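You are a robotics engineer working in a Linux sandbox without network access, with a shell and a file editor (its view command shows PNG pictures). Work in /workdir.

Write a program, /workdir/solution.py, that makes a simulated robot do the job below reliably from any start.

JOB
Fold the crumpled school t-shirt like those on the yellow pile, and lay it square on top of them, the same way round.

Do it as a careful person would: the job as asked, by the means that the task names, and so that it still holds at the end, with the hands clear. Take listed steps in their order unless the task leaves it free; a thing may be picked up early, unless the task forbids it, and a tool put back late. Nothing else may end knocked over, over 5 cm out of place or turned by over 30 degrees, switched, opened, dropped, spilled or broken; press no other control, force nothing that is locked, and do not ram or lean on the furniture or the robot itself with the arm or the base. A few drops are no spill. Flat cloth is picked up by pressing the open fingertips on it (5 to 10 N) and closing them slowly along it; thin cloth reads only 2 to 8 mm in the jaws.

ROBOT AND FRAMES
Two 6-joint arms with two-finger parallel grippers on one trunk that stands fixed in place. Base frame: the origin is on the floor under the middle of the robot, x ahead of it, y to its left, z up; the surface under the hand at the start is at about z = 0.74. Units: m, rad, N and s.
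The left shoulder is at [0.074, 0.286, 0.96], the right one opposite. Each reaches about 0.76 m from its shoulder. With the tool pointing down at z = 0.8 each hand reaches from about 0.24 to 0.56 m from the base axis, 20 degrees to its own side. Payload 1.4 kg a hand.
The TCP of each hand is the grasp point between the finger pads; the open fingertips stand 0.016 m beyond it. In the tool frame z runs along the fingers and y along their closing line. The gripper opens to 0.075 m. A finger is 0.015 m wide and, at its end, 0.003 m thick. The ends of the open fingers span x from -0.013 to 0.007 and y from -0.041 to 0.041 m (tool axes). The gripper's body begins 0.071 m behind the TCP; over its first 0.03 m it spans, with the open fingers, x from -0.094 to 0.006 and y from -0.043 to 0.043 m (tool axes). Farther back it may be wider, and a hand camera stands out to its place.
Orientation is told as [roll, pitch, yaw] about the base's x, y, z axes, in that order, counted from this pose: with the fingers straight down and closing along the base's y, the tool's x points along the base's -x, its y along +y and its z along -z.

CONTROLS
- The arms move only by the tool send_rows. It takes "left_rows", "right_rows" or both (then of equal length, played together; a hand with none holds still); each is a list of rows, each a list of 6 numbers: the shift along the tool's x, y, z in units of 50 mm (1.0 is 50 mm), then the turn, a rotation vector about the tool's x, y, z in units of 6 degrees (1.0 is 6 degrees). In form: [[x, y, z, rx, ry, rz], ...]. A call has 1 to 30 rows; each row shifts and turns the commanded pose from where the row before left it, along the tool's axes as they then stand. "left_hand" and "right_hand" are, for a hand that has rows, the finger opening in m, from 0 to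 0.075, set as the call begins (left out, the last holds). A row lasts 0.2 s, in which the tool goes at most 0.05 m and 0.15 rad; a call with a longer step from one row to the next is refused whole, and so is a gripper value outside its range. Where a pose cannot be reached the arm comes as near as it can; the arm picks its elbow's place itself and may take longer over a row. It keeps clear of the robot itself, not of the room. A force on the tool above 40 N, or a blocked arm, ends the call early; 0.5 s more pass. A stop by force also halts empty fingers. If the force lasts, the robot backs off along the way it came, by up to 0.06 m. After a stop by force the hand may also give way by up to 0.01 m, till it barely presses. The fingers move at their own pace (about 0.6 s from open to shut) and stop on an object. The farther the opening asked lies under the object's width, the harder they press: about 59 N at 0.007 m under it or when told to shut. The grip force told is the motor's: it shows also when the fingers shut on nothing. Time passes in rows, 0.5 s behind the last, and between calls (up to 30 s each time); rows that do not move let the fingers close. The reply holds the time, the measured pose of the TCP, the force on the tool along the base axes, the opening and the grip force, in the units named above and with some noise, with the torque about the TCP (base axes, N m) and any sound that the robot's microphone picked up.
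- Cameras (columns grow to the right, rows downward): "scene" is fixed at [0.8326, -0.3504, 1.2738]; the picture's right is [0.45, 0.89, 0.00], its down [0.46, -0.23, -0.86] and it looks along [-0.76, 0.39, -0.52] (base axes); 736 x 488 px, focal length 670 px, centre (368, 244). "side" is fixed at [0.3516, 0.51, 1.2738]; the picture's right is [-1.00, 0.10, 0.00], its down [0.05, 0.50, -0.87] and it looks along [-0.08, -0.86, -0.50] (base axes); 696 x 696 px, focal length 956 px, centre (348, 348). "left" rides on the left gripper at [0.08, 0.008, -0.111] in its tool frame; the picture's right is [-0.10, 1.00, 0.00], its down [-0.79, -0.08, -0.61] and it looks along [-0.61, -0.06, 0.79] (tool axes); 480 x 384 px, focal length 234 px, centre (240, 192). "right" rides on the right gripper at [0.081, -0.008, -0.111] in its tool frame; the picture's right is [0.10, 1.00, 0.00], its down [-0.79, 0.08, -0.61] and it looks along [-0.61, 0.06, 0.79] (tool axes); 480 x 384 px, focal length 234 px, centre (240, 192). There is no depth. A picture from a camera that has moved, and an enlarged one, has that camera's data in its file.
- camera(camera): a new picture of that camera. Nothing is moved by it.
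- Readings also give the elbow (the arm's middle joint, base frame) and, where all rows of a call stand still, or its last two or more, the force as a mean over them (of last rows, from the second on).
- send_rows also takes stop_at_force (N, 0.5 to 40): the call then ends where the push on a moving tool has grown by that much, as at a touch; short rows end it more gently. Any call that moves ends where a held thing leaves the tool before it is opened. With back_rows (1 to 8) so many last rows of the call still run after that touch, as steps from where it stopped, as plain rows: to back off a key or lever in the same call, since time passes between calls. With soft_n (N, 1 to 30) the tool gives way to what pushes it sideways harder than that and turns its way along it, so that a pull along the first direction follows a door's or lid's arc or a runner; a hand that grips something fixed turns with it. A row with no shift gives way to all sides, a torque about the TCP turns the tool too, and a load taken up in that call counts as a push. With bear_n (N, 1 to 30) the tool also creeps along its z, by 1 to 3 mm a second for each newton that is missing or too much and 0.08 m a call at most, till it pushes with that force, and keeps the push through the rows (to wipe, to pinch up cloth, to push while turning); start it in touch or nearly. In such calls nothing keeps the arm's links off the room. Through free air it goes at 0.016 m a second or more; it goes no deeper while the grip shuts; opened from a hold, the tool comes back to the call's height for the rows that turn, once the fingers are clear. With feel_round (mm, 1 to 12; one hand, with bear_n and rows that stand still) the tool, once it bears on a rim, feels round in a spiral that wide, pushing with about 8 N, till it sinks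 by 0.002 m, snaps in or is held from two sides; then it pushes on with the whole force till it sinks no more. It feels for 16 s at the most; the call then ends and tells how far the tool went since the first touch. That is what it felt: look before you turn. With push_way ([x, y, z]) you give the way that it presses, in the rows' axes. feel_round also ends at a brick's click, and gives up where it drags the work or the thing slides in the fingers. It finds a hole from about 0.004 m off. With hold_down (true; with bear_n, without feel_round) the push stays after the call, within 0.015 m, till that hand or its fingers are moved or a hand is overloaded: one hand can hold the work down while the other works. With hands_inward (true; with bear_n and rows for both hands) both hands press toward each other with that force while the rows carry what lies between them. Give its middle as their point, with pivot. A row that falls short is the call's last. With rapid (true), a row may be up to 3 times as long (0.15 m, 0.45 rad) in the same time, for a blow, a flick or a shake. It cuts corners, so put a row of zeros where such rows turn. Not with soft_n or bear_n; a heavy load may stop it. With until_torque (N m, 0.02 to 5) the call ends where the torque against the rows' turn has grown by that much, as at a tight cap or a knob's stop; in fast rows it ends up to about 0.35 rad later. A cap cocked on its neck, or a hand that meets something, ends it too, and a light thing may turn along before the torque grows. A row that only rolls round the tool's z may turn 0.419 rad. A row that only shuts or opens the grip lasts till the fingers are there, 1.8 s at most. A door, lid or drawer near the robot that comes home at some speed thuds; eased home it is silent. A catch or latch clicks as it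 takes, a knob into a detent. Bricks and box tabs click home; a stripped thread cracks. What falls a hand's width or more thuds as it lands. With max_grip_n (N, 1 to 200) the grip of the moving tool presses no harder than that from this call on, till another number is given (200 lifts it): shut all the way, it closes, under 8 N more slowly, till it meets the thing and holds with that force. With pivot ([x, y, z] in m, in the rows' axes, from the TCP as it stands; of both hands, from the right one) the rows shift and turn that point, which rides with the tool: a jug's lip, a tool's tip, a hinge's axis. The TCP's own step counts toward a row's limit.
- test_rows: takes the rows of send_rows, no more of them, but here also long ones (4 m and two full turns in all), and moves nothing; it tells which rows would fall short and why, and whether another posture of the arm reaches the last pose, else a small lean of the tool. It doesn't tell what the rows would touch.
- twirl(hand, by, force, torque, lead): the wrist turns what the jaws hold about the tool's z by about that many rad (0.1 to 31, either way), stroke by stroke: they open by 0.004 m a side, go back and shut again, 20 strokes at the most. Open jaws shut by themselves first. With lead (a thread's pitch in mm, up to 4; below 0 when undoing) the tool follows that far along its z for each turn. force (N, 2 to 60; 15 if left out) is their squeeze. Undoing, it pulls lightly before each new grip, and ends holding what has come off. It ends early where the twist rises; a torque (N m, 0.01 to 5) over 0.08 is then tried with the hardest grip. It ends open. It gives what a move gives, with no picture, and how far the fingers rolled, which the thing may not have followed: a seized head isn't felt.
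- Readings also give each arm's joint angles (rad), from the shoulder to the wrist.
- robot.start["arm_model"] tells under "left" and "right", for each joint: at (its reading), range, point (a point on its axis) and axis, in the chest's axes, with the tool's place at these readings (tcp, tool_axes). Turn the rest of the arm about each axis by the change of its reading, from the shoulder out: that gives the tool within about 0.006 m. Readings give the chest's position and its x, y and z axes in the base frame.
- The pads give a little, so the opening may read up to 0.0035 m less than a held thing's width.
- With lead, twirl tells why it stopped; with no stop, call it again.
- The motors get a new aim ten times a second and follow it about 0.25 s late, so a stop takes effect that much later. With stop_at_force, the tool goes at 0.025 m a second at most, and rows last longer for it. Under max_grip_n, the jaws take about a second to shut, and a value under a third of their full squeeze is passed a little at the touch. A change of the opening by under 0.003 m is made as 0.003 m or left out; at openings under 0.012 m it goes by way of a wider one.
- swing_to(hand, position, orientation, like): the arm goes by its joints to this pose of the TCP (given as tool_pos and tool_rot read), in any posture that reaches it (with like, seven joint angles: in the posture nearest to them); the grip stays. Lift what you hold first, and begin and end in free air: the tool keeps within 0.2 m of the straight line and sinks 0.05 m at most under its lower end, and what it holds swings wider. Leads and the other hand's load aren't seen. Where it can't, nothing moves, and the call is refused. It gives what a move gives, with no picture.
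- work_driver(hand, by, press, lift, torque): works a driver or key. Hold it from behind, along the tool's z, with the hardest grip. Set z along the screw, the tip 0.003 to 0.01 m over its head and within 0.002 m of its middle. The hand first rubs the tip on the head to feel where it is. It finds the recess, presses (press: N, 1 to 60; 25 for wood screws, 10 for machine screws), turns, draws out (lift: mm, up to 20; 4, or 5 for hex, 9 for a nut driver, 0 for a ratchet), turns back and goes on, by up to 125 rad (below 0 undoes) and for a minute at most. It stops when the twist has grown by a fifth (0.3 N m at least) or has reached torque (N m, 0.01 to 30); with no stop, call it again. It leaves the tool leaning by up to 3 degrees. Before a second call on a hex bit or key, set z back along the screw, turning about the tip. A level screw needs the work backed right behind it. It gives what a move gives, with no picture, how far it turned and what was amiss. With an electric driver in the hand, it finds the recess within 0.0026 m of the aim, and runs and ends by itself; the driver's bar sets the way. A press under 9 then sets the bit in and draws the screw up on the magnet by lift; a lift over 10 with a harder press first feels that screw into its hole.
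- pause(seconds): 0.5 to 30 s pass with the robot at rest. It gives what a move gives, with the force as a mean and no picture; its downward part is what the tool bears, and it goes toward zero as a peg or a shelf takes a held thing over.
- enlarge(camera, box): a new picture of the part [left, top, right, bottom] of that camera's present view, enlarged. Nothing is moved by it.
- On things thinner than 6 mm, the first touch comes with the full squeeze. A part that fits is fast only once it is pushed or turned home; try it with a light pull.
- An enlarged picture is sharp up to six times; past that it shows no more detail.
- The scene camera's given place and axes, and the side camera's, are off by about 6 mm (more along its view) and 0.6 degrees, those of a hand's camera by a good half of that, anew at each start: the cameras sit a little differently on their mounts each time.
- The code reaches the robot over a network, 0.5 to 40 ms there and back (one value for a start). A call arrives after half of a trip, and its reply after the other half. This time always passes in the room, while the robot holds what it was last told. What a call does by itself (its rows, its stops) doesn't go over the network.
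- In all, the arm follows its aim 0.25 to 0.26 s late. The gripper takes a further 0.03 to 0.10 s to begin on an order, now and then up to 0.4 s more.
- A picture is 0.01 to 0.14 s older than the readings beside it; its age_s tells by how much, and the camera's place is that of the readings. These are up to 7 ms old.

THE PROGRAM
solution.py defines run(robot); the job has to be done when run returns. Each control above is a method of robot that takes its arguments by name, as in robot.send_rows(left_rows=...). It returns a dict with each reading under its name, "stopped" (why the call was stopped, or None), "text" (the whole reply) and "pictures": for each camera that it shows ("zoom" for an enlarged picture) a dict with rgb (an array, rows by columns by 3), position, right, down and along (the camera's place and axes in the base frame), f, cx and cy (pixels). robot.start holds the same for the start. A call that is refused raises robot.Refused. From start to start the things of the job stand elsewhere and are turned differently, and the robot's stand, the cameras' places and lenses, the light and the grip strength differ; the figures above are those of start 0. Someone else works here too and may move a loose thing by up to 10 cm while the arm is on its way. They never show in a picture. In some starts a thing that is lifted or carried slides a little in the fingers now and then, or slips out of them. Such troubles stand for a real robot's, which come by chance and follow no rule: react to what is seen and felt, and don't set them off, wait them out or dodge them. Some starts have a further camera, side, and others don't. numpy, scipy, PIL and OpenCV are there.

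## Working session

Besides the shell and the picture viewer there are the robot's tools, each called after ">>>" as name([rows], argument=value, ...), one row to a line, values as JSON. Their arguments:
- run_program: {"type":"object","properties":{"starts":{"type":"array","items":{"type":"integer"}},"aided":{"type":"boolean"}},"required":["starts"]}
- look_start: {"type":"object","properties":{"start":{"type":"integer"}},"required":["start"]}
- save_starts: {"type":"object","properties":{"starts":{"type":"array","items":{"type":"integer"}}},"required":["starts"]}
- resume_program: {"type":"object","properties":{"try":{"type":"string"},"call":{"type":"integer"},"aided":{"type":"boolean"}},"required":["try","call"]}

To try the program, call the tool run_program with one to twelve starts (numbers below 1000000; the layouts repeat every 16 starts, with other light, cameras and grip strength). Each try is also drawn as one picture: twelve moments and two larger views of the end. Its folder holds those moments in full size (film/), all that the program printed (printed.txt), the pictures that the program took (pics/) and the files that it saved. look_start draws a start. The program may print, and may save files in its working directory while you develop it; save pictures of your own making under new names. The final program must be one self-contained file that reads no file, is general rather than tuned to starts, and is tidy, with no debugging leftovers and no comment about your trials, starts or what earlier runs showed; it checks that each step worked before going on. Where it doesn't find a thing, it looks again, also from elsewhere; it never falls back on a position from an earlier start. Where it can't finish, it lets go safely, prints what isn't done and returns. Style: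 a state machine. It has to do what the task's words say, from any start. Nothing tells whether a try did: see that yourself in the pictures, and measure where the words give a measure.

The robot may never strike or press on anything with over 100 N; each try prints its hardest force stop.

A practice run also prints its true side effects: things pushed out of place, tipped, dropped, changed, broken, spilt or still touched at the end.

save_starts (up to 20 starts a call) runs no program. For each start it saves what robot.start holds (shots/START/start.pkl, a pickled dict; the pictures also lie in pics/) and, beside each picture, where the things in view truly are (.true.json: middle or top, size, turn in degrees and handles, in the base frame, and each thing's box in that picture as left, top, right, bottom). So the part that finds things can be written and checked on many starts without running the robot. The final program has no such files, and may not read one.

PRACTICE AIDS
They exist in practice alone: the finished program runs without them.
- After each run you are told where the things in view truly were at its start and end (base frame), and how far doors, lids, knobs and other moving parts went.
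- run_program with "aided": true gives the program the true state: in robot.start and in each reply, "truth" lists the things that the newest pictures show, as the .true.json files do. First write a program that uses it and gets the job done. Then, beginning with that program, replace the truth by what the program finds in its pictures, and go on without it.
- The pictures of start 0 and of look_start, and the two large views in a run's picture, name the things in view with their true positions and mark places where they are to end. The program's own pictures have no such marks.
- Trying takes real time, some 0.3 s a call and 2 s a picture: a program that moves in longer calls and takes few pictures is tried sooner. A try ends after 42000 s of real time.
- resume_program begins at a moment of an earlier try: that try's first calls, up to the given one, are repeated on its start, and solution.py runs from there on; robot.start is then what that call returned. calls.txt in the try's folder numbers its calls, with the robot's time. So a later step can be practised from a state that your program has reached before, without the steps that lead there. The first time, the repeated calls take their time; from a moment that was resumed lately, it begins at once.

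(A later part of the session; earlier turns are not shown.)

```bash
cd /workdir; cat dev/src/30_move.py
```

```text
# ---------------------------------------------------------------- moving

PARKED = {hand: np.array([0.25 * side, 0.0, 1.75, 1.35, 0.0, 0.0]) for hand, side in SIDE.items()}


class Setback(Exception):
    """A step did not work out; the job lets go and takes stock anew."""


class Hands:
    """Moves both arms along true fingertip poses and takes their pictures."""

    def __init__(self, robot):
        self.robot = robot
        self.arms = {hand: Arm(hand, robot.start) for hand in SIDE}
        self.lookouts, self.bundle, self.time = {}, None, 0.0

    def __getitem__(self, hand):
        return self.arms[hand]

    def send(self, aims, grip=None, touching=False, **options):
        """Play commanded poses, one a row, and check that whatever was held still is."""
        length = len(next(iter(aims.values()))[0])
        for first in range(0, length, 30):
            call = dict(options)
            for hand, (places, axes) in aims.items():
                arm = self.arms[hand]
                p = np.r_[[arm.aim[0]], places[first:first + 30]]
                R = np.r_[[arm.aim[1]], axes[first:first + 30]]
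                shifts = np.einsum('nji,nj->ni', R[:-1], np.diff(p, axis=0)) / 0.05
                turns = Rotation.from_matrix(np.swapaxes(R[:-1], 1, 2) @ R[1:]).as_rotvec() / np.radians(6)
                call[hand + '_rows'] = np.hstack([shifts, turns]).tolist()
                if grip and hand in grip:
                    call[hand + '_hand'] = float(grip[hand])
                    arm.holding &= grip[hand] == 0
            try:
                reply = self.robot.send_rows(**call)
            except self.robot.Refused as refusal:
                raise Setback('a move was refused: %s' % refusal)
            self.time = reply['time']
            for hand, (places, axes) in aims.items():
                self.arms[hand].aim = places[:first + 30][-1], axes[:first + 30][-1]
            for arm in self.arms.values():
                arm.note(reply)
            short = any('out of reach' in key for key in reply)
            missed = max(np.linalg.norm(self.arms[hand].aim[0] - self.arms[hand].read[0]) for hand in aims)
            self.trace_call(call, reply)  # DEV
            if short or reply['stopped'] or first + 30 >= length:
                for hand in aims:
                    self._follow(self.arms[hand], short or bool(reply['stopped']), touching)
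            for arm in self.arms.values():
                if arm.holding and arm.width < 0.0006:
                    arm.holding = False
                    raise Setback('the shirt slipped from the fingers')
            if reply['stopped']:
                raise Setback('a move was stopped: %s' % reply['stopped'])
            if short and (missed > 0.03 or first + 30 < length):
                raise Setback('a move fell short')

    @staticmethod
    def _follow(arm, cut_short, touching):
        """Keep the commanded pose in step with the robot's, which a stop or a push shifts."""
        if touching and not cut_short:
            arm.unsure = True
            return
        share = 1.0 if cut_short or arm.unsure else 0.4
        lag = Rotation.from_matrix(arm.read[1] @ arm.aim[1].T).as_rotvec()
        arm.aim = arm.aim[0] + share * (arm.read[0] - arm.aim[0]), turn(share * lag) @ arm.aim[1]
        arm.unsure = cut_short

    def play(self, aims, step=0.048, swing=0.145, hold=0, **options):
        """Follow commanded poses, equally many for each hand, at an even pace."""
        paths, costs = {}, []
        for hand, (places, axes) in aims.items():
            aim = self.arms[hand].aim
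            paths[hand] = places, turns = np.r_[[aim[0]], places], Rotation.from_matrix(np.r_[[aim[1]], axes])
            costs += [np.linalg.norm(np.diff(places, axis=0), axis=1) / step,
                      (turns[:-1].inv() * turns[1:]).magnitude() / swing]
        clock = np.r_[0, np.cumsum(np.max(costs, 0) + 1e-6)]
        ticks = np.r_[np.linspace(0, clock[-1], int(np.ceil(clock[-1])) + 1)[1:], [clock[-1]] * hold]
        return self.send({hand: (np.stack([np.interp(ticks, clock, column) for column in places.T], -1),
                                 Slerp(clock, turns)(ticks).as_matrix())
                          for hand, (places, turns) in paths.items()}, **options)

    def glide(self, paths, **options):
        """Follow true fingertip poses."""
        return self.play({hand: self.arms[hand].command(np.reshape(tips, (-1, 3)), np.reshape(axes, (-1, 3, 3)))
                          for hand, (tips, axes) in paths.items()}, **options)

    def shift(self, moves, **options):
        """Shift hands without turning them."""
        return self.play({hand: ((self.arms[hand].aim[0] + move)[None], self.arms[hand].aim[1][None])
                          for hand, move in moves.items()}, **options)

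    def stay(self, hands, rows=1, **options):
        return self.send({hand: tuple(np.repeat(part[None], rows, 0) for part in self.arms[hand].aim)
                          for hand in hands}, **options)

    def course(self, hand, pose, points, turns=0.0, tilts=(0.0, 0.0), firm=0.3, other=None):
        """Fingertip poses from a pose through points, and their cost; the tool is to turn and tilt as given."""
        points = np.r_[[pose[0]], np.reshape(points, (-1, 3))]
        shares = np.linspace(0, 1, len(points))[1:]
        yaw, tilt = yaw_and_lean(pose[1])
        turns = np.r_[0, turns * shares if np.isscalar(turns) else turns]
        tilts = np.r_[[tilt], np.broadcast_to(tilts, (len(shares), 2))]
        marks = np.linspace(0, len(shares), 3 * len(shares) + 1)[1:]
        path = np.stack([np.interp(marks, np.arange(len(points)), column) for column in np.c_[points, turns, tilts].T], -1)
        axes, cost = self.arms[hand].axes_along(pose[1], path[:, :3], yaw + path[:, 3], path[:, 4:], firm, other)
        return (path[:, :3], axes), cost

    def carry(self, routes, turns=0.0, tilts=(0.0, 0.0), firm=0.3, **options):
        """Take the fingertips through points, turning and tilting the tools, and leaning them as the reach asks."""
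        paths, order = {}, list(routes)
        for hand in order + order[:-1]:
            other = self.arms[OTHER[hand]]
            body = None if other.hand in routes else other.balls
            if other.hand in paths:
                body = balls(other.hand, other.solve(*paths[other.hand])[0])
            paths[hand] = self.course(hand, self.arms[hand].pose, routes[hand], turns, tilts, firm, body)[0]
        self.glide(paths, **options)

    def hang(self, goals, shares=(0.05, 0.35, 0.75, 1), rises=(0.25, 0.6, 0.9, 1)):
        """Lift the shirt with both hands to two places, never drawing them farther apart than at either end."""
        tips = {hand: arm.tip for hand, arm in self.arms.items()}
        middle, line = (tips['left'] + tips['right']) / 2, (tips['left'] - tips['right'])[:2]
        new_middle, new_line = (goals['left'] + goals['right']) / 2, (goals['left'] - goals['right'])[:2]
        swing = wrap(bearing(new_line) - np.pi / 2) - wrap(bearing(line) - np.pi / 2)
        shares, rises = np.array(shares), np.array(rises)
        halves = (np.linalg.norm(line) * (1 - shares) + np.linalg.norm(new_line) * shares) / 2
        centres = middle[:2] + shares[:, None] * (new_middle - middle)[:2]
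        offsets = halves[:, None] * heading(bearing(line) + shares * swing)
        self.carry({hand: at(centres + side * offsets, tips[hand][2] + rises * (goals[hand][2] - tips[hand][2]))
                    for hand, side in SIDE.items()}, swing * shares, firm=0.05)

    def lay_crease(self, routes, out, tilt=0.6):
        """Bring a held crease down along routes, tilt it outwards, and leave it with a stroke that lays its ridge flat."""
        tilts = -out * np.minimum(np.linspace(0, tilt + 0.2, len(routes['left'])), tilt)[:, None]
        self.carry(routes, tilts=tilts, firm=6, step=0.04)
        self.stay(routes, grip={hand: 0.025 for hand in routes}, touching=True)
        self.carry({hand: route[-1] + at(np.outer([0.02, 0.025], out), [0.012, 0.09]) for hand, route in routes.items()},
                   tilts=tilts[-1], firm=2, step=0.04)

    def stretch(self, longest):
        """Draw the hands apart step by step till the cloth holds them back; returns the length between them."""
        left, right = self.arms['left'], self.arms['right']
        line = unit(left.tip - right.tip)
        lag = 0.0
        while lag < 0.014 and np.linalg.norm(left.tip - right.tip) < longest:
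            self.carry({hand: self.arms[hand].pose[0] + 0.018 * side * line for hand, side in SIDE.items()}, touching=True)
            lag = (left.aim[0] - left.read[0] - right.aim[0] + right.read[0]) @ line
        left.unsure = right.unsure = False
        return np.linalg.norm(left.tip - right.tip) - 0.3 * lag

    def travel(self, goals, **options):
        """Go by the joints to joint angles, on the shortest of several ways that keeps the arms apart."""
        now = {hand: arm.joints for hand, arm in self.arms.items()}
        last = {**now, **goals}
        free = [hand for hand in SIDE if not self.arms[hand].holding]
        parked = {**now, **{hand: PARKED[hand] for hand in free}}

        def spread(posture):
            return {hand: np.r_[(q[0] + PARKED[hand][0]) / 2, q[1:]] if hand in free else q for hand, q in posture.items()}

        def legs(one, two):
            return [[two]] + [[{**one, hand: two[hand]}, two] for hand in SIDE]

        plans = legs(now, last) + [[spread(now), last], [spread(last), last], [spread(now), spread(last), last]]
        plans += [out + back for out in legs(now, parked) for back in legs(parked, last)]
        ranked, shares = [], np.linspace(0, 1, 13)[:, None]
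        for plan in plans:
            ways = {hand: np.concatenate([one[hand] + shares * (two[hand] - one[hand]) for one, two in zip([now] + plan, plan)])
                    for hand in SIDE}
            gaps = gap_between(*(balls(hand, ways[hand]) for hand in SIDE))
            length = np.abs(np.diff(np.hstack(list(ways.values())), axis=0)).max(1).sum()
            ranked.append((length + 500 * max(min(0.02, gaps[0], gaps[-1]) - gaps.min(), 0), len(ranked), ways))
        cost, index, ways = min(ranked)
        if index:  # DEV
            self.trace('travel plan', index, round(cost, 1))  # DEV
        aims = {}
        for hand, way in ways.items():
            if hand in goals or np.ptp(way, axis=0).any():
                places, axes = forward(hand, way[1:])[:2]
                places[:, 2] = np.maximum(places[:, 2], min(self.arms[hand].aim[0][2], places[-1, 2], TABLE + 0.18))
                aims[hand] = places, axes
        self.play(aims, step=0.07, swing=0.26, rapid=True, **options)

    def stand_aside(self, hands):
        """Park empty hands high up before their own shoulders."""
        self.rise(hands)
        self.travel({hand: PARKED[hand] for hand in hands})

    def rise(self, hands, height=TABLE + 0.11, **options):
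        """Lift hands straight out of the cloth."""
        low = [hand for hand in hands if self.arms[hand].pose[0][2] < height - 0.01]
        if low:
            self.carry({hand: at(self.arms[hand].pose[0], height) for hand in low}, **options)

    def let_go(self, hands, opening=0.03):
        if hands:
            self.stay(hands, grip={hand: opening for hand in hands}, touching=True)
            self.rise(hands)

    def view(self, hand):
        view = View(hand, self.robot.camera(camera=hand)['pictures'][hand], self.arms)
        if self.arms[hand].white is not None:
            view.classify(self.arms[hand].white)
        return view

    def _lookouts(self, hand):
        """Many high postures of an arm, with the place and axes of its camera."""
        if hand not in self.lookouts:
            q = np.random.default_rng(0).uniform([-1.1, -0.5, 0.6, 0.9, -0.6, -1.95], [1.1, 0.9, 1.9, 1.46, 0.6, 1.95],
                                                 (9000, 6))
            p, R = forward(hand, q)[:2]
            good = (p[:, 2] > TABLE + 0.2) & (R[:, 2, 2] < -0.7) & (own_gap(hand, q) > 0.02) & (np.abs(p[:, 1]) < 0.66)
            side = SIDE[hand]
            axes = np.array([[-0.1 * side, 0.995, 0], [-0.785, -0.079 * side, -0.615], [-0.612, -0.061 * side, 0.789]])
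            self.lookouts[hand] = q[good], p[good] + R[good] @ HAND_CAMERA, axes @ np.swapaxes(R[good], 1, 2)
        return self.lookouts[hand]

    def _best_lookout(self, hand, points, known, other, taken, focus):
        """The posture whose picture adds the most to what is known of these points, and shows all those in focus."""
        def gain(shown):
            return np.maximum(shown - known, 0).mean(1) + 0.3 * shown[:, focus].min(1, initial=1)

        q, places, axes = self._lookouts(hand)
        rays = points - places[:, None]
        local = rays @ np.swapaxes(axes, 1, 2)
        cells = np.clip(local[..., :2] / np.maximum(local[..., 2:], 1e-3) * [SIDE[hand], 1] * 50 + 60, 0, 119).astype(int)
        clear = np.zeros((120, 120), np.uint8)
        clear[23:98, 13:108] = 1
        cv2.fillPoly(clear, [(GRIPPER_OUTLINE * 50 + 60).astype(np.int32)], 0)
        quality = grown(clear, -3)[cells[..., 1], cells[..., 0]] * (0.4 - 0.6 * unit(rays)[..., 2] ** 3)
        effort = np.abs(q - self.arms[hand].joints).max(1)
        for view in taken:
            effort += 10 * (np.linalg.norm(places - view.lens.position, axis=1) < 0.1)
        order = np.argsort(0.03 * effort - gain(quality))[:150]
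        ways, room = unit(rays[order]), other[0] - places[order, None]
        hidden = (np.linalg.norm(np.cross(ways[:, :, None], room[:, None]), axis=-1) < other[1] + 0.015).any(-1)
        quality = quality[order] * ~hidden
        score = gain(quality) - 0.03 * effort[order]
        score += 10 * np.minimum(gap_between(balls(hand, q[order]), other) - 0.04, 0)
        return q[order[np.argmax(score)]], quality[np.argmax(score)]

    def look(self, points, hands=tuple(SIDE), rounds=3, least=1):
        """Views from empty hands that together show these points; where several are asked for, each shows their middle."""
        self.rise(hands)
        known, views = np.zeros(len(points)), []
        focus = np.linalg.norm(points - points.mean(0), axis=1) < 0.08 * (least > 1)
        for _ in range(rounds):
            goals, expected = {}, known
            for hand in sorted(hands, key=lambda name: -SIDE[name] * points[:, 1].mean()):
                other = OTHER[hand]
                if other in goals:
                    body = balls(other, goals[other])
                elif other in hands:
                    body = balls(other, PARKED[other])
                else:
                    body = self.arms[other].balls
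                goals[hand], quality = self._best_lookout(hand, points, 0.8 * expected, body, views, focus)
                expected = np.maximum(expected, quality)
            self.travel(goals, grip={hand: OPEN for hand in hands}, hold=3)
            for view in map(self.view, hands):
                views.append(view)
                shown = ndimage.map_coordinates(view.clear, view.lens.project(points)[:, ::-1].T, order=0)
                known = np.maximum(known, shown * (0.4 - 0.6 * unit(points - view.lens.position)[:, 2] ** 3))
            if (known > 0.45).mean() >= 0.97 and len(views) >= least:
                break
        self.bundle.add(views)
        return views

    def pinch_poses(self, hand, spot, closing, slant=0.6, goal=None, turning=0.0, z=TABLE):
        """Tool axes that reach a spot with level fingertips and can turn so far on the way to a goal; the best first."""
        yaws = np.radians(np.arange(0, 360, 15)) + bearing(closing)
        yaws, leans = (a.ravel() for a in np.meshgrid(yaws, np.radians(np.arange(-45, 46, 5))))
        R = posed(yaws, heading(yaws) * leans[:, None])
        q, slack = self.arms[hand].solve(at(spot, z) + np.array([(0, 0, 0), (0, 0, 0.07)])[:, None], R)
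        askew = wrap(yaws + np.pi / 2 - bearing(closing), np.pi)
        base = shoulder_axis(hand)[:2]
        roll = q[0, :, 5] - turning + (0 if goal is None else bearing(goal[:2] - base) - bearing(spot - base))
        cost = 1.5 * leans ** 2 + 0.05 * (q[0, :, 5] ** 2 + roll ** 2) + 5 * np.maximum(np.abs(roll) - 1.9, 0) + (askew / slant) ** 2
        order = np.argsort(cost)
        order = order[(slack.min(0)[order] > 0) & (cost[order] < 20)]
        return R[order], q[0, order], cost[order]

    def choose(self, grips, slant=0.6, goals=None, turning=0.0):
        """The best (spot, tool axes) for one or both hands at their (spot, way inwards), and the cost."""
        options = [[part[:50] for part in self.pinch_poses(hand, spot, across(inward), slant, goals and goals[hand], turning)]
                   for hand, (spot, inward) in grips.items()]
        axes, joints, costs = zip(*options)
        total = costs[0]
        if len(grips) > 1:
            one, two = grips
            gaps = gap_between(balls(one, joints[0][:, None]), balls(two, joints[1][None]))
            total = np.where(gaps > 0.018, costs[0][:, None] + costs[1] + 20 * np.maximum(0.04 - gaps, 0), np.inf)
        if not np.isfinite(total).any():
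            return None, np.inf
        picks = np.unravel_index(total.argmin(), total.shape)
        return {hand: (grips[hand][0], own[pick]) for hand, own, pick in zip(grips, axes, picks)}, total.min()

    def press(self, grasps, opening, force, z=TABLE, top=0.025):
        """Press open fingertips on the cloth at each (spot, axes)."""
        self.rise(list(grasps), z + 0.07)
        above = {hand: self.arms[hand].solve(at(spot, z + 0.07), R)[0] for hand, (spot, R) in grasps.items()}
        idle = [hand for hand in SIDE if hand not in grasps and not self.arms[hand].holding]
        if idle:
            above[idle[0]] = PARKED[idle[0]]
        self.travel(above, grip={hand: opening for hand in grasps})
        self.glide({hand: ([at(spot, z + top), at(spot, z + 0.005)], [R, R]) for hand, (spot, R) in grasps.items()},
                   step=0.025, touching=True)
        self.stay(grasps, 2, bear_n=force, touching=True)
        for hand in grasps:
            arm = self.arms[hand]
            arm.aim = at(arm.aim[0], arm.read[0][2] - 0.001 * force), arm.aim[1]

    def pinch(self, grasps, opening=0.04, z=TABLE, top=0.025):
        """Press open fingertips on the cloth and close them along it."""
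        if grasps is None:
            raise Setback('the shirt is out of reach')
        self.press(grasps, opening, 6, z, top)
        self.stay(grasps, grip={hand: 0.0 for hand in grasps}, max_grip_n=50, touching=True)
        for hand in grasps:
            self.arms[hand].holding = self.arms[hand].width > 0.0008
        if not all(self.arms[hand].holding for hand in grasps):
            raise Setback('the fingers shut on nothing')

    def level_axes(self, hand, tips, turns):
        """Tool axes that keep both fingertips level through points while they turn by these angles, and the cost."""
        leans = np.radians(np.arange(-45, 46, 15))
        yaws, first, last = (a.reshape(-1, 1) for a in np.meshgrid(np.radians(np.arange(0, 360, 15)), leans, leans))
        yaws, leans = yaws + turns, first + (last - first) * np.linspace(0, 1, len(tips))
        R = posed(yaws, heading(yaws) * leans[..., None])
        q, slack = self.arms[hand].solve(tips, R)
        slack[:, [0, -1]] = np.minimum(slack[:, [0, -1]], self.arms[hand].solve(tips[[0, -1]] + 0.07 * UP, R[:, [0, -1]])[1])
        costs = (leans ** 2 + 0.05 * q[..., 5] ** 2 + 100 * np.maximum(0.02 - slack, 0)).mean(1)
        return R[costs.argmin()], costs.min()

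    def shove(self, frames, z, force):
        """Press one open hand on the packet and slide it through frames, as far as that hand gets."""
        options = []
        for count, hand in itertools.product((len(frames), len(frames) // 2 + 1), SIDE):
            near = frames[count - 1].local(shoulder_axis(hand))
            hold = np.clip(unit(near) * 1.5 * max(np.linalg.norm(near) - 0.6, 0), (-0.065, -0.04), (0.05, 0.04))
            tips = at([frame.place(hold) for frame in frames[:count]], z)
            axes, cost = self.level_axes(hand, tips, np.unwrap([frames[0].angle_to(frame) for frame in frames[:count]]))
            options.append((cost + 1.5 * (count < len(frames)), hand, tips, axes))
        cost, hand, tips, axes = min(options, key=cheapest)
        self.trace('shove', hand, round(cost, 2), np.r_[yaw_and_lean(axes[0])], np.r_[yaw_and_lean(axes[-1])], tips[0], tips[-1], frames[-1].origin)  # DEV
        if cost > 4:
            raise Setback('the folded shirt is out of reach')
        self.press({hand: (tips[0, :2], axes[0])}, OPEN, force, z, 0.04)
        sunk = self.arms[hand].pose[0][2] - z
        self.glide({hand: (tips[1:] + sunk * UP, axes[1:])}, step=0.03, swing=0.12, bear_n=force, touching=True)
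        self.rise([hand], z + 0.11, firm=2)


def yaw_and_lean(R):
    """The yaw and lean from which posed gives these tool axes."""
    lean = unit(R[:2, 2]) * np.arctan2(np.linalg.norm(R[:2, 2]), -R[2, 2])
    return bearing(-(turn(at(across(lean), 0.0)) @ R)[:, 0]), lean
```

```bash
cd /workdir; cat dev/src/50_job.py | head -270
```

```text
# ---------------------------------------------------------------- the job

# Postures for the first look round: radius, outward swing, height, lean and spin of the tool.
SURVEY = [(0.20, -35, 1.02, 0, 0), (0.30, -35, 0.98, 0, 60), (0.25, -25, 1.08, 20, 0), (0.42, -10, 0.95, 0, -80),
          (0.42, 20, 0.90, 25, 0), (0.33, 40, 0.98, 0, 0), (0.22, 35, 1.02, 0, 0)]
# How far from the hem the hands hold the crease of a side.
CREASE = np.array([0.025, 0.375])
# Ways of the fingertips as (distance, height). The hem: towards the collar, from where the hem is to lie.
HEM_LAY = np.array([(0.41, 0.49), (0.40, 0.42), (0.37, 0.36), (0.07, 0.08), (0.01, 0.04)])
# The creases of the sides: outwards, from where the first is to lie and from where the second is pinched.
FIRST_TUCK = np.array([(-0.37, 0.38), (-0.345, 0.32), (-0.14, 0.13), (-0.075, 0.05), (-0.035, 0.027), (0.0, 0.018)])
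SECOND_TUCK = np.array([(-0.02, 0.03), (-0.075, 0.11), (-0.15, 0.168), (-0.118, 0.155), (-0.09, 0.095), (-0.075, 0.045),
                        (-0.045, 0.026), (-0.015, 0.018)])
# The middle crease: towards the collar, from where it is pinched.
ROLL = np.array([(0.015, 0.035), (0.07, 0.1), (0.13, 0.124), (0.05, 0.124), (-0.05, 0.115), (-0.125, 0.09), (-0.165, 0.05),
                 (-0.19, 0.022)])
DRAG_HEIGHT = 0.065
TIME_LIMIT, STEP_LIMIT = 1100, 90


def crease_routes(profile, side, offset, upper):
    """Routes for both ends of a side's crease in the shirt's frame, with the upper hand at the shoulder."""
    profile = (np.array(profile, float) + (offset, 0)) * (side, 1)
    return {hand: np.insert(profile, 0, along, 1) for hand, along in zip((OTHER[upper], upper), CREASE)}


def part(routes, first, last=None):
    return {hand: route[first:last] for hand, route in routes.items()}


def nearer_hand(xy):
    return min(SIDE, key=lambda hand: np.linalg.norm(xy[:2] - shoulder_axis(hand)[:2]))


class Job:
    """The state machine: each state is a method that returns the next one, or None at the end."""

    def __init__(self, robot):
        self.hands = Hands(robot)
        self.table = self.free = self.room = self.pile = None
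        self.cloth = self.frame = self.packet = self.site = self.ends = None
        self.lead, self.side, self.lay_sign, self.span = 'left', 1, 1, 0.0
        self.folds, self.tries, self.stacking = 0, collections.Counter(), False
        self.undone = 'the shirt is not folded'

    def attempt(self, name, most):
        """Count a try of a step; whether it may still be made before the shirt is shaken out anew."""
        self.tries[name] += 1
        return self.tries[name] <= most

    # ---- looking

    def survey(self):
        """Look all round, fit the arms' errors, and find the table, the pile and the shirt."""
        hands, views = self.hands, []
        for radius, swing, height, lean, spin in SURVEY:
            goals = {}
            for hand, side in SIDE.items():
                out = heading(np.radians(swing * side))
                R = posed(np.radians((swing + spin) * side), out * np.radians(lean))
                goals[hand] = inverse(hand, at(shoulder_axis(hand)[:2] + radius * out, height), R)[0]
            hands.travel(goals, hold=2)
            views += map(hands.view, SIDE)
        for hand, arm in hands.arms.items():
            own = [view for view in views if view.lens.hand == hand]
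            arm.white = table_white(own)
            for view in own:
                view.classify(arm.white)
        hands.bundle = Bundle(hands.arms, views)
        self.table, bare = find_table(views, hands.bundle.agreed)
        self.free = find_room(self.table, bare, Map(views, ROOM).cloth)
        self.pile = find_pile(views, self.table)
        if self.pile is None:
            self.pile = find_pile(views + hands.look(spread_over(ROOM, self.table), least=6), self.table)
        if self.pile is None:
            raise Setback('no pile is in sight')
        self.see_pile()
        self.cloth = self.shirt_in(views, ROOM)
        self.keep('survey', self.cloth.chart, lines=[(self.pile.corners(), (255, 0, 0)), (ROOM.outline(self.room > 0), (0, 0, 255))])  # DEV
        self.see_shirt(points_in(self.cloth.outline))
        return self.take_stock

    def view_pile(self):
        points = at(points_in(self.pile.corners(), 0.06), self.pile.top)
        return self.hands.look(points, [nearer_hand(self.pile.origin)], least=3)

    def note_pile(self, views):
        """Take over the pile's place from these views; whether they show it well, and about where it was."""
        old = self.pile
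        new = find_stack(views, at(old.place(old.badge), old.top))
        self.trace('pile', *((new.origin, new.way, new.top, new.length, new.width, new.badge, new.fullness) if new else ()))  # DEV
        whole = new is not None and new.fullness > 0.93 and max(abs(new.length - old.length), abs(new.width - old.width)) < 0.03
        if whole:
            self.pile = new
        self.room = depth_in(self.free & ~ROOM.fill(self.pile.corners(0.02)), ROOM)
        return whole and np.linalg.norm(new.origin - old.origin) < 0.04

    def see_pile(self):
        """Measure the pile from near by, and once more if it is not where it was."""
        if not self.note_pile(self.view_pile()):
            self.note_pile(self.view_pile())

    def shirt_in(self, views, grid):
        """The largest patch of cloth on the table beside the pile."""
        for view in views:
            view.clear &= ~view.cover([self.pile.block(TABLE, 0.008)])
        chart = Map(views, grid)
        chart.cloth &= ROOM.sample(self.table, grid.xy) > 0.5
        blobs = chart.blobs()
        if not blobs:
            raise Setback('the shirt is not where it was')
        return Cloth(chart, blobs[0])

    def see_shirt(self, expected, hands=tuple(SIDE), least=1):
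        """Look at the points where the shirt should be, and then at whatever of its outline is still unseen."""
        grid = around(expected.mean(0), max(0.42, np.ptp(expected, axis=0).max() / 2 + 0.1))
        views = self.hands.look(expected, hands, least=least)
        self.cloth = self.shirt_in(views, grid)
        for _ in range(2):
            unseen = grown(self.cloth.mask, 4) & ~self.cloth.chart.seen & ~grid.fill(self.pile.corners(0.04))
            if unseen.sum() < 30 or any(arm.holding for arm in self.hands.arms.values()):
                break
            views += self.hands.look(spread_over(grid, grown(unseen, 12), 40), hands, rounds=1)
            self.cloth = self.shirt_in(views, grid)

    def see_packet(self, frame):
        """Look at the packet from at least two sides, with the hands that are near it."""
        hands = [hand for hand in SIDE if np.linalg.norm(frame.origin - shoulder_axis(hand)[:2]) < 0.75] or list(SIDE)
        self.see_shirt(points_in(frame.place(box((-0.12, 0.12), (-0.1, 0.1)))), hands, 2)

    def take_stock(self):
        """Tell from the shirt's shape how far the work has got, and choose the next step."""
        cloth, pile = self.cloth, self.pile
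        badge = cloth.badge(0.012 if self.folds > 1 else 0.004)
        if self.folds > 1 and badge is not None:
            self.packet = packet = Packet(cloth.grid, cloth.mask, badge, TABLE + 0.02)
            self.trace('packet', packet.origin, packet.way, np.array([packet.length, packet.width, packet.fullness, packet.overhang]), packet.badge, badge[2])  # DEV
            self.keep('packet', cloth.chart, [badge], cloth.mask, [(packet.corners(), (255, 0, 0))])  # DEV
            neat = packet.fullness > 0.88 and packet.overhang < 0.022 and abs(packet.badge[1]) < 0.022
            if neat and abs(packet.width - pile.width - 0.005) < 0.027:
                if self.folds > 2 and abs(packet.length - pile.length - 0.008) < 0.027:
                    return self.stage
                if abs(packet.length - COLLAR[0]) < 0.035 and self.attempt('roll', 3):
                    return self.roll
        if self.folds and badge is not None:
            fit, self.frame, self.side = max((match(cloth, HALF_FOLDED * (1, side)) + (side,) for side in (1, -1)), key=cheapest)
            self.trace('half', round(fit, 3), self.side, self.frame.origin, self.frame.way, self.frame.local(badge))  # DEV
            if fit > 0.89 and self.attempt('second side', 3):
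                return self.second_side
        fit, self.frame = match(cloth, FLAT)
        body_fit, body = match(cloth, BODY)
        self.trace('stock', round(fit, 3), round(body_fit, 3), self.frame.origin, self.frame.way, badge is not None and self.frame.local(badge))  # DEV
        self.keep('stock', cloth.chart, [], cloth.mask, [(self.frame.place(FLAT), (0, 255, 0)), (body.place(BODY), (255, 0, 0))])  # DEV
        if fit > max(body_fit, 0.8):
            return self.judge_lay(fit, badge is not None)
        if body_fit > 0.7 and self.attempt('hem', 5):
            self.frame = body
            return self.take_hem
        return self.take_corners if self.ends and self.attempt('corners', 3) else self.take_tip

    def judge_lay(self, fit, face_up):
        """The next step for a shirt that lies about flat: to fold it, to turn it over, or to lay one of its ends anew."""
        self.frame, misses = settle(self.frame, self.cloth, RIM)
        top, hem = (np.percentile(np.abs(misses[end]), 80) for end in (RIM[:, 0] > 0.3, RIM[:, 0] < 0.3))
        self.trace('lay', self.frame.origin, self.frame.way, np.array([top, hem]), (misses[::3] * 1000).round())  # DEV
        allowed = 0.014 + 0.003 * self.tries['hem']
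        if face_up and max(top, hem) < allowed and fit > 0.85 and self.attempt('first side', 3):
            return self.first_side
        if not self.attempt('hem', 5):
            return self.take_tip
        if top < 0.03 and not face_up:
            return self.turn_over
        return self.take_sleeves if hem > top and not self.ends else self.take_hem

    # ---- opening the shirt out

    def trail_site(self, lead):
        """The effort, frame and route for drawing the shirt out behind one hand."""
        route, ends = [(-0.22, 0, 0.56), (-0.1, 0, 0.47), (0.27, 0, 0.2)], [(-0.2, 0, 0), (-0.05, 0, 0)]
        plan = {lead: route + ends, OTHER[lead]: ends}
        sites = find_sites(self.room, box((-0.2, 0.3), (-0.08, 0.08)),
                           lambda place: sum(strain(*item).sum(1) for item in place(plan).items()),
                           SIDE[lead] * np.radians(np.arange(-30, 151, 15)))
        effort, site = min(((cost + 0.03 * (bearing(site.way) - SIDE[lead]) ** 2, site) for cost, site in sites), key=cheapest)
        return effort, site, site.above(route)

    def take_tip(self):
        """Pinch up the most pointed place of the outline."""
        cloth, options = self.cloth, []
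        for hand in SIDE:
            effort = self.trail_site(hand)[0]
            for index in np.argsort(cloth.bluntness)[:150:6]:
                grasps, cost = self.hands.choose({hand: cloth.grip_at(index, 0.025)})
                options.append((effort + cloth.bluntness[index] + 0.05 * cost, hand, grasps))
        _, self.lead, grasps = min(options, key=cheapest)
        self.hands.pinch(grasps)
        return self.start_afresh

    def start_afresh(self):
        """Forget all progress: the shirt is in one hand, by any place."""
        self.folds, self.lay_sign, self.ends, self.stacking = 0, 1, None, False
        self.undone = 'the shirt is not folded'
        self.tries.clear()
        return self.trail

    def trail(self):
        """Let the shirt hang from one hand and draw it out on the table, so that its lowest corner lies free."""
        hands, lead = self.hands, self.lead
        site, route = self.trail_site(lead)[1:]
        here = hands[lead].tip
        hands.carry({lead: [at(here, max(here[2], TABLE + 0.25)), at((here + route[0]) / 2, TABLE + 0.5), *route]}, firm=0)
        self.see_shirt(points_in(site.place(box((-0.24, 0.08), (-0.08, 0.08)))), [OTHER[lead]])
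        corner = self.cloth.grip_at(self.cloth.tip_towards(-site.way))
        self.trace('trail', lead, site.origin, site.way, 'tip', site.local(corner[0]))  # DEV
        self.keep('trail', self.cloth.chart, [corner[0]], self.cloth.mask)  # DEV
        if self.attempt('trail', 1):
            hands.let_go([lead])
            hands.pinch(hands.choose({lead: corner})[0])
            return self.trail
        hands.pinch(hands.choose({OTHER[lead]: corner})[0])
        return self.spread

    def spread_site(self, span):
        """The frame and routes for laying the shirt down from two corners so far apart."""
        depth, last = (0.35, 0.04) if span > 0.4 else (0.46, 0.16)
        profile = [(-0.2, 0.48), (-0.2, depth + 0.04), (-0.14, depth - 0.04), (0.16, last + 0.04), (0.2, last), (0.2, 0.03)]
        plan = abreast(profile, self.lay_sign * span)
        hem = abreast([(-0.14, 0)], self.lay_sign * 0.3)
        footprint = np.array([(0.21, span / 2), (0.24, 0), (0.21, -span / 2), (0, -0.19), (-0.17, -0.16), (-0.17, 0.16), (0, 0.19)])
        site = find_sites(self.room, footprint, lambda place: route_strain(place(plan)) + route_strain(place(hem)),
                          uncrossed(plan))[0][1]
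        return site, site.routes(plan)

    def spread(self):
        """Hold the shirt up taut between both hands, and draw it down on the table."""
        hands = self.hands
        apart = np.clip(np.linalg.norm(hands['left'].tip - hands['right'].tip), 0.25, 0.43)
        hands.hang({hand: route[0] for hand, route in
                    self.spread_site(0.48)[0].routes(abreast([(-0.17, 0.48)], self.lay_sign * apart)).items()})
        self.span = hands.stretch(0.52) - 0.012
        self.site, routes = self.spread_site(self.span)
        self.trace('spread', round(self.span, 3), self.site.origin, self.site.way)  # DEV
        hands.carry(routes, firm=0.05)
        self.ends, self.lay_sign = {hand: route[-1, :2] for hand, route in routes.items()}, 1
        hands.let_go(list(SIDE))
        self.see_shirt(points_in(self.site.place(box((-0.2, 0.24), (-self.span / 2 - 0.03, self.span / 2 + 0.03)))))
        return self.take_stock

    def take_corners(self):
        """Pinch the corner that hung lowest, and of the two that were held the one that is likely its mate."""
        cloth, site, options = self.cloth, self.site, []
        apex = cloth.grip_at(cloth.tip_towards(-site.way))
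        for hand, end in self.ends.items():
            corner = cloth.grip_at(cloth.tip_towards(unit(end - self.ends[OTHER[hand]]) + 0.5 * site.way, end, 0.05))
            apart = np.linalg.norm(corner[0] - apex[0])
            grasps, cost = self.hands.choose({hand: corner, OTHER[hand]: apex})
            options.append((0.002 * cost + (-apart if self.span > 0.4 else apart), grasps))
        self.ends = None
        self.hands.pinch(min(options, key=cheapest)[1])
        return self.spread

    def take_pair(self, corner, outwards):
        """Pinch a corner of the pattern and its mirror image; returns the side of the shirt that the left hand has."""
        cloth, frame = self.cloth, self.frame
        corners = [cloth.grip_at(cloth.tip_towards(np.multiply(outwards, (1, side)) @ frame.axes, frame.place(corner * (1, side)), 0.06))
                   for side in (1, -1)]
        options = []
        for side in (1, -1):
            grasps, cost = self.hands.choose(dict(zip(SIDE, corners[::side])))
```

```bash
cd /workdir; cat dev/src/50_job.py | tail -n +271
```

```text
            options.append((cost - 3 * side * frame.way[0], side, grasps))
        cost, side, grasps = min(options, key=cheapest)
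        self.span, self.ends, self.folds = np.linalg.norm(corners[0][0] - corners[1][0]), None, 0
        self.trace('pair', round(cost, 2), side, 'span', self.span)  # DEV
        self.hands.pinch(grasps)
        return side

    def take_sleeves(self):
        """Pinch both sleeves, to lay the shirt down with the same face up."""
        self.lay_sign = self.take_pair(SLEEVE, (0.3, 1))
        return self.spread

    def turn_over(self):
        """Pinch both sleeves, to lay the shirt down the other way, with the other face up."""
        self.lay_sign = -self.take_pair(SLEEVE, (0.3, 1))
        return self.spread

    def take_hem(self):
        """Pinch both corners of the hem."""
        self.side = self.take_pair(HEM, (-1, 1))
        return self.lay_flat

    def lay_flat(self):
        """Hold the shirt up by its hem, and draw it down with the collar trailing, where a crease will be in reach."""
        hands, plan = self.hands, abreast(HEM_LAY, self.side * min(self.span, 0.3))
        creases = [crease_routes([(0, 0)], side, 0.09, upper) for side in (1, -1) for upper in SIDE]

        def effort(place):
            return route_strain(place(plan)) + np.min([crease_strain(place(ends)) for ends in creases], 0)

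        cost, self.frame = find_sites(self.room, SHIRT, effort, uncrossed(plan))[0]
        self.trace('lay site', self.frame.origin, self.frame.way, round(cost, 2))  # DEV
        routes = self.frame.routes(plan)
        hands.hang({hand: route[0] for hand, route in routes.items()})
        hands.carry(part(routes, 1), firm=0.5, step=0.04, tilts=np.outer([0, 0, 0.3, 0.5], self.frame.way))
        hands.let_go(list(SIDE))
        self.see_shirt(points_in(self.frame.place(SHIRT)))
        return self.take_stock

    # ---- folding

    def crease_grasps(self, frame, ends, along, goals=None, turning=0.0):
        """Grasps and their cost for both ends of a crease that runs along a way, with the fingers closing across it."""
        return self.hands.choose({hand: (frame.place(end[0, :2]), along) for hand, end in ends.items()}, 0.25, goals, turning)

    def middle_crease(self, frame, along, half):
        """The better grasps for the crease across a strip, their cost, and the side that the left hand has."""
        return min((self.crease_grasps(frame, abreast([(along, 0)], 2 * half * side), across(frame.way)) + (side,)
                    for side in (1, -1)), key=lambda option: option[1])

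    def strip_sites(self, side, upper):
        """Costs and frames for laying the first crease, such that the other two will be in reach."""
        half, fold = self.pile.width / 2, COLLAR[0] - self.pile.length
        plan = crease_routes(np.r_[FIRST_TUCK, [(0.04, 0.08)]], side, half, upper)

        def effort(place):
            second = [crease_strain(place(crease_routes([(0, 0)], -side, half, hand))) for hand in SIDE]
            middle = [crease_strain(place(abreast([(fold, 0)], span)), [0.05])
                      + route_strain(place(abreast([(fold + ROLL[-1, 0] - 0.025, 0.02)], span))) for span in (-0.156, 0.156)]
            return route_strain(place(plan)) + np.min(second, 0) + np.min(middle, 0)

        sites = []
        for cost, site in find_sites(self.room, HALF_FOLDED[::5] * (1, -side), effort, uncrossed(plan))[:5]:
            second = min(self.crease_grasps(site, crease_routes([(0, 0)], -side, half, hand), site.way)[1] for hand in SIDE)
            middle = self.middle_crease(site, fold, half - 0.012)[1]
            sites.append((3 * cost + min(second, 20) + min(middle, 20) + 0.3 * abs(site.angle_to(self.pile)), site))
        return sorted(sites, key=cheapest)

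    def first_side(self):
        """Hang the shirt from the crease of one side, and lay it down with that side beneath."""
        hands, frame, half, options = self.hands, self.frame, self.pile.width / 2, []
        for side, upper in itertools.product((1, -1), SIDE):
            ends = crease_routes([(-0.003, 0)], side, half, upper)
            if SIDE[upper] * frame.way[1] > -0.3 and self.crease_grasps(frame, ends, frame.way)[1] < 12:
                for effort, site in self.strip_sites(side, upper)[:2]:
                    routes = site.routes(crease_routes(FIRST_TUCK, side, half, upper))
                    grasps, cost = self.crease_grasps(frame, ends, frame.way, {hand: route[-1] for hand, route in routes.items()},
                                                      frame.angle_to(site))
                    options.append((cost + effort, side, site, routes, grasps))
        self.trace('first', [(round(o[0], 1), o[1], o[2].origin, round(np.degrees(bearing(o[2].way)))) for o in options])  # DEV
        if not options:
            return self.take_hem
        _, side, site, routes, grasps = min(options, key=cheapest)
        self.trace('  grasps', grasps and [(h, g[0], np.r_[yaw_and_lean(g[1])]) for h, g in grasps.items()])  # DEV
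        hands.pinch(grasps)
        self.folds, self.ends = 1, None
        hands.hang({hand: route[0] for hand, route in routes.items()})
        hands.lay_crease(part(routes, 1), side * across(site.way))
        self.see_shirt(points_in(site.place(HALF_FOLDED * (1, -side))))
        return self.take_stock

    def second_side(self):
        """Pinch the other crease, lift it till its side hangs, and lay it back with that side beneath."""
        hands, side, wanted = self.hands, self.side, self.pile.width + 0.005
        frame, misses = settle(self.frame, self.cloth, (RIM * (1, side))[RIM[:, 1] > -0.06])
        edge = frame.local(self.cloth.outline) * (1, -side)
        edge = edge[(edge[:, 0] > 0.07) & (edge[:, 0] < 0.37) & (edge[:, 1] > 0)]
        first = np.polyval(np.polyfit(*edge.T, 1), CREASE)
        ends = np.c_[CREASE, side * (np.clip(2 * first[1], wanted, wanted + 0.012) - 0.008 - first)]
        self.trace('second', frame.origin, frame.way, first, ends[:, 1], np.abs(misses).max().round(3))  # DEV
        self.keep('first', self.cloth.chart, frame.place(ends), self.cloth.mask, [(frame.place(SHIRT), (0, 255, 0))])  # DEV
        grasps, cost = min((self.crease_grasps(frame, dict(zip(order, ends[:, None])), frame.way)
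                            for order in itertools.permutations(SIDE)), key=lambda option: option[1])
        self.trace('tuck', round(cost, 2), grasps and [(h, g[0], np.r_[yaw_and_lean(g[1])]) for h, g in grasps.items()])  # DEV
        hands.pinch(grasps)
        self.folds, out = 2, side * across(frame.way)
        routes = {hand: at(spot + SECOND_TUCK[:, :1] * out, TABLE + SECOND_TUCK[:, 1]) for hand, (spot, _) in grasps.items()}
        hands.carry(part(routes, 0, 3), firm=2, step=0.045)
        hands.lay_crease(part(routes, 3), out)
        self.see_shirt(points_in(frame.place(box((0, COLLAR[0]), (-0.1, 0.1)))))
        return self.take_stock

    def roll(self):
        """Pinch the middle crease, and draw it low over the hem, so that the lower half rolls beneath the upper."""
        hands, strip = self.hands, self.packet
        length, half = self.pile.length + 0.008, strip.width / 2 - 0.012
        crease = strip.moved((strip.length / 2 - length, 0))
        grasps, cost, side = self.middle_crease(crease, 0, half)
        self.trace('roll', round(cost, 2), grasps and [(h, g[0], np.r_[yaw_and_lean(g[1])]) for h, g in grasps.items()])  # DEV
        hands.pinch(grasps, 0.045, top=0.04)
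        self.folds, routes = 3, crease.routes(abreast(ROLL, side * (2 * half + 0.004)))
        hands.carry(part(routes, 0, 5), firm=6, step=0.045)
        hands.lay_crease(part(routes, 5), -strip.way, 0.4)
        self.see_pile()
        self.see_packet(crease.moved((ROLL[-1, 0] + length / 2, 0)))
        return self.take_stock

    # ---- stacking

    def stage(self):
        """Slide the packet round the pile until it lies in line with it, beyond its collar."""
        packet, pile = self.packet, self.pile
        self.undone = 'the folded shirt is not on the pile'
        beyond, (along, sideways) = (pile.length + packet.length) / 2 + 0.035, pile.local(packet.origin)
        allowed = 0.02 + 0.006 * self.tries['stage']
        if abs(sideways) < allowed and abs(pile.angle_to(packet)) < 6 * allowed and -0.025 < along - beyond < 0.05:
            return self.stack
        if not self.attempt('stage', 6):
            return None
        frames = way_round(pile, packet, beyond)
        frames[-1].origin += 0.008 * unit(frames[-1].origin - frames[-2].origin)
        self.hands.shove(frames, TABLE, 4)
        self.see_packet(frames[-1])
        return self.take_stock

    def stack(self):
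        """Take the packet by the middle of its fold, and draw it up onto the pile."""
        hands, packet, pile = self.hands, self.packet, self.pile
        hand, step = nearer_hand(pile.origin), pile.top - TABLE
        spot, goal = packet.place((0.004 - packet.length / 2, 0)), pile.place((0.012 - packet.length / 2, 0))
        line, far = Frame(spot, goal - spot), np.linalg.norm(goal - spot)
        route = line.above([(-0.012, 0, 0.04), (-0.008, 0, step + 0.05), (0.06, 0, step + DRAG_HEIGHT),
                            (far - 0.07, 0, step + DRAG_HEIGHT), (far - 0.03, 0, step + 0.038), (far, 0, step + 0.018)])
        grasps, cost = hands.choose({hand: (spot, across(packet.way))}, 0.5, {hand: route[-1]})
        self.trace('stack', hand, round(cost, 2), grasps and np.r_[yaw_and_lean(grasps[hand][1])], spot, goal)  # DEV
        hands.pinch(grasps, top=0.04)
        self.stacking = True
        hands.carry({hand: route[:3]}, packet.angle_to(pile), firm=4, step=0.035)
        hands.carry({hand: route[3:]}, tilts=np.outer([-0.2, -0.5, -0.6], line.way), firm=4, step=0.03)
        hands.stay([hand], grip={hand: 0.03}, touching=True)
        hands.rise([hand], pile.top + 0.11, firm=2)
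        return self.square_up

    def square_up(self):
        """See how the packet lies on the pile, and slide it square if it does not."""
        views = self.view_pile()
        badge = find_badge(views, at(self.pile.place(self.packet.badge), self.pile.top + 0.015), 0.1)
        if badge is None:
            self.stacking = False
            raise Setback('the badge does not show on the pile')
        pile, packet = locate_on_pile(views, self.pile, self.packet, badge)
        shift, askew = packet.local(pile.origin), packet.angle_to(pile)
        error = np.linalg.norm(shift) + 0.11 * abs(askew)
        self.trace('on pile', badge, 'pile', pile.origin, round(self.pile.angle_to(pile), 3), 'shift', shift, round(askew, 3), round(error, 3))  # DEV
        self.keep('stacked', Map(views, around(pile.origin, 0.24), pile.top + 0.008), lines=[(pile.corners(), (255, 0, 0)), (packet.corners(), (0, 0, 255))])  # DEV
        if error > 0.012 + 0.002 * self.tries['square'] and self.attempt('square', 4):
            self.hands.shove([packet.moved(share * shift, share * askew) for share in np.linspace(0, 1.2, 4)], pile.top, 2.5)
            return self.square_up
        self.undone = 'the shirt does not lie square on the pile' if error > 0.025 else None
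        return None

    # ---- when something goes wrong

    def recover(self):
        """After a setback: go on with the shirt as it hangs from one hand, or let it go and look for it anew."""
        hands = self.hands
        hanging = [hand for hand, arm in hands.arms.items() if arm.holding and arm.tip[2] > TABLE + 0.22]
        if hanging:
            self.lead = hanging[0]
            hands.let_go([OTHER[self.lead]], OPEN)
            return self.start_afresh
        hands.let_go(list(SIDE), OPEN)
        if self.room is None:
            return self.survey
        if self.stacking:
            return self.square_up
        self.see_pile()
        self.see_shirt(spread_over(ROOM, self.table & (np.linalg.norm(ROOM.xy, axis=-1) < 0.85)))
        self.see_shirt(points_in(self.cloth.outline))
        return self.take_stock

    def finish(self):
        """Leave the hands open and clear of everything."""
        self.hands.let_go([hand for hand, arm in self.hands.arms.items() if arm.width < 0.02], OPEN)
        self.hands.stand_aside(list(SIDE))


def run(robot):
    job = Job(robot)
    state = job.survey
    for _ in range(STEP_LIMIT):
        if state is None or job.hands.time > TIME_LIMIT:
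            break
        try:
            state = state()
        except (Setback, ValueError, IndexError, TypeError) as setback:
            print('setback:', setback)
            state = job.recover
    try:
        job.finish()
    except Setback as setback:
        print('the hands are not parked:', setback)
    print('not done: ' + job.undone if job.undone else 'the shirt lies folded on the pile')
```

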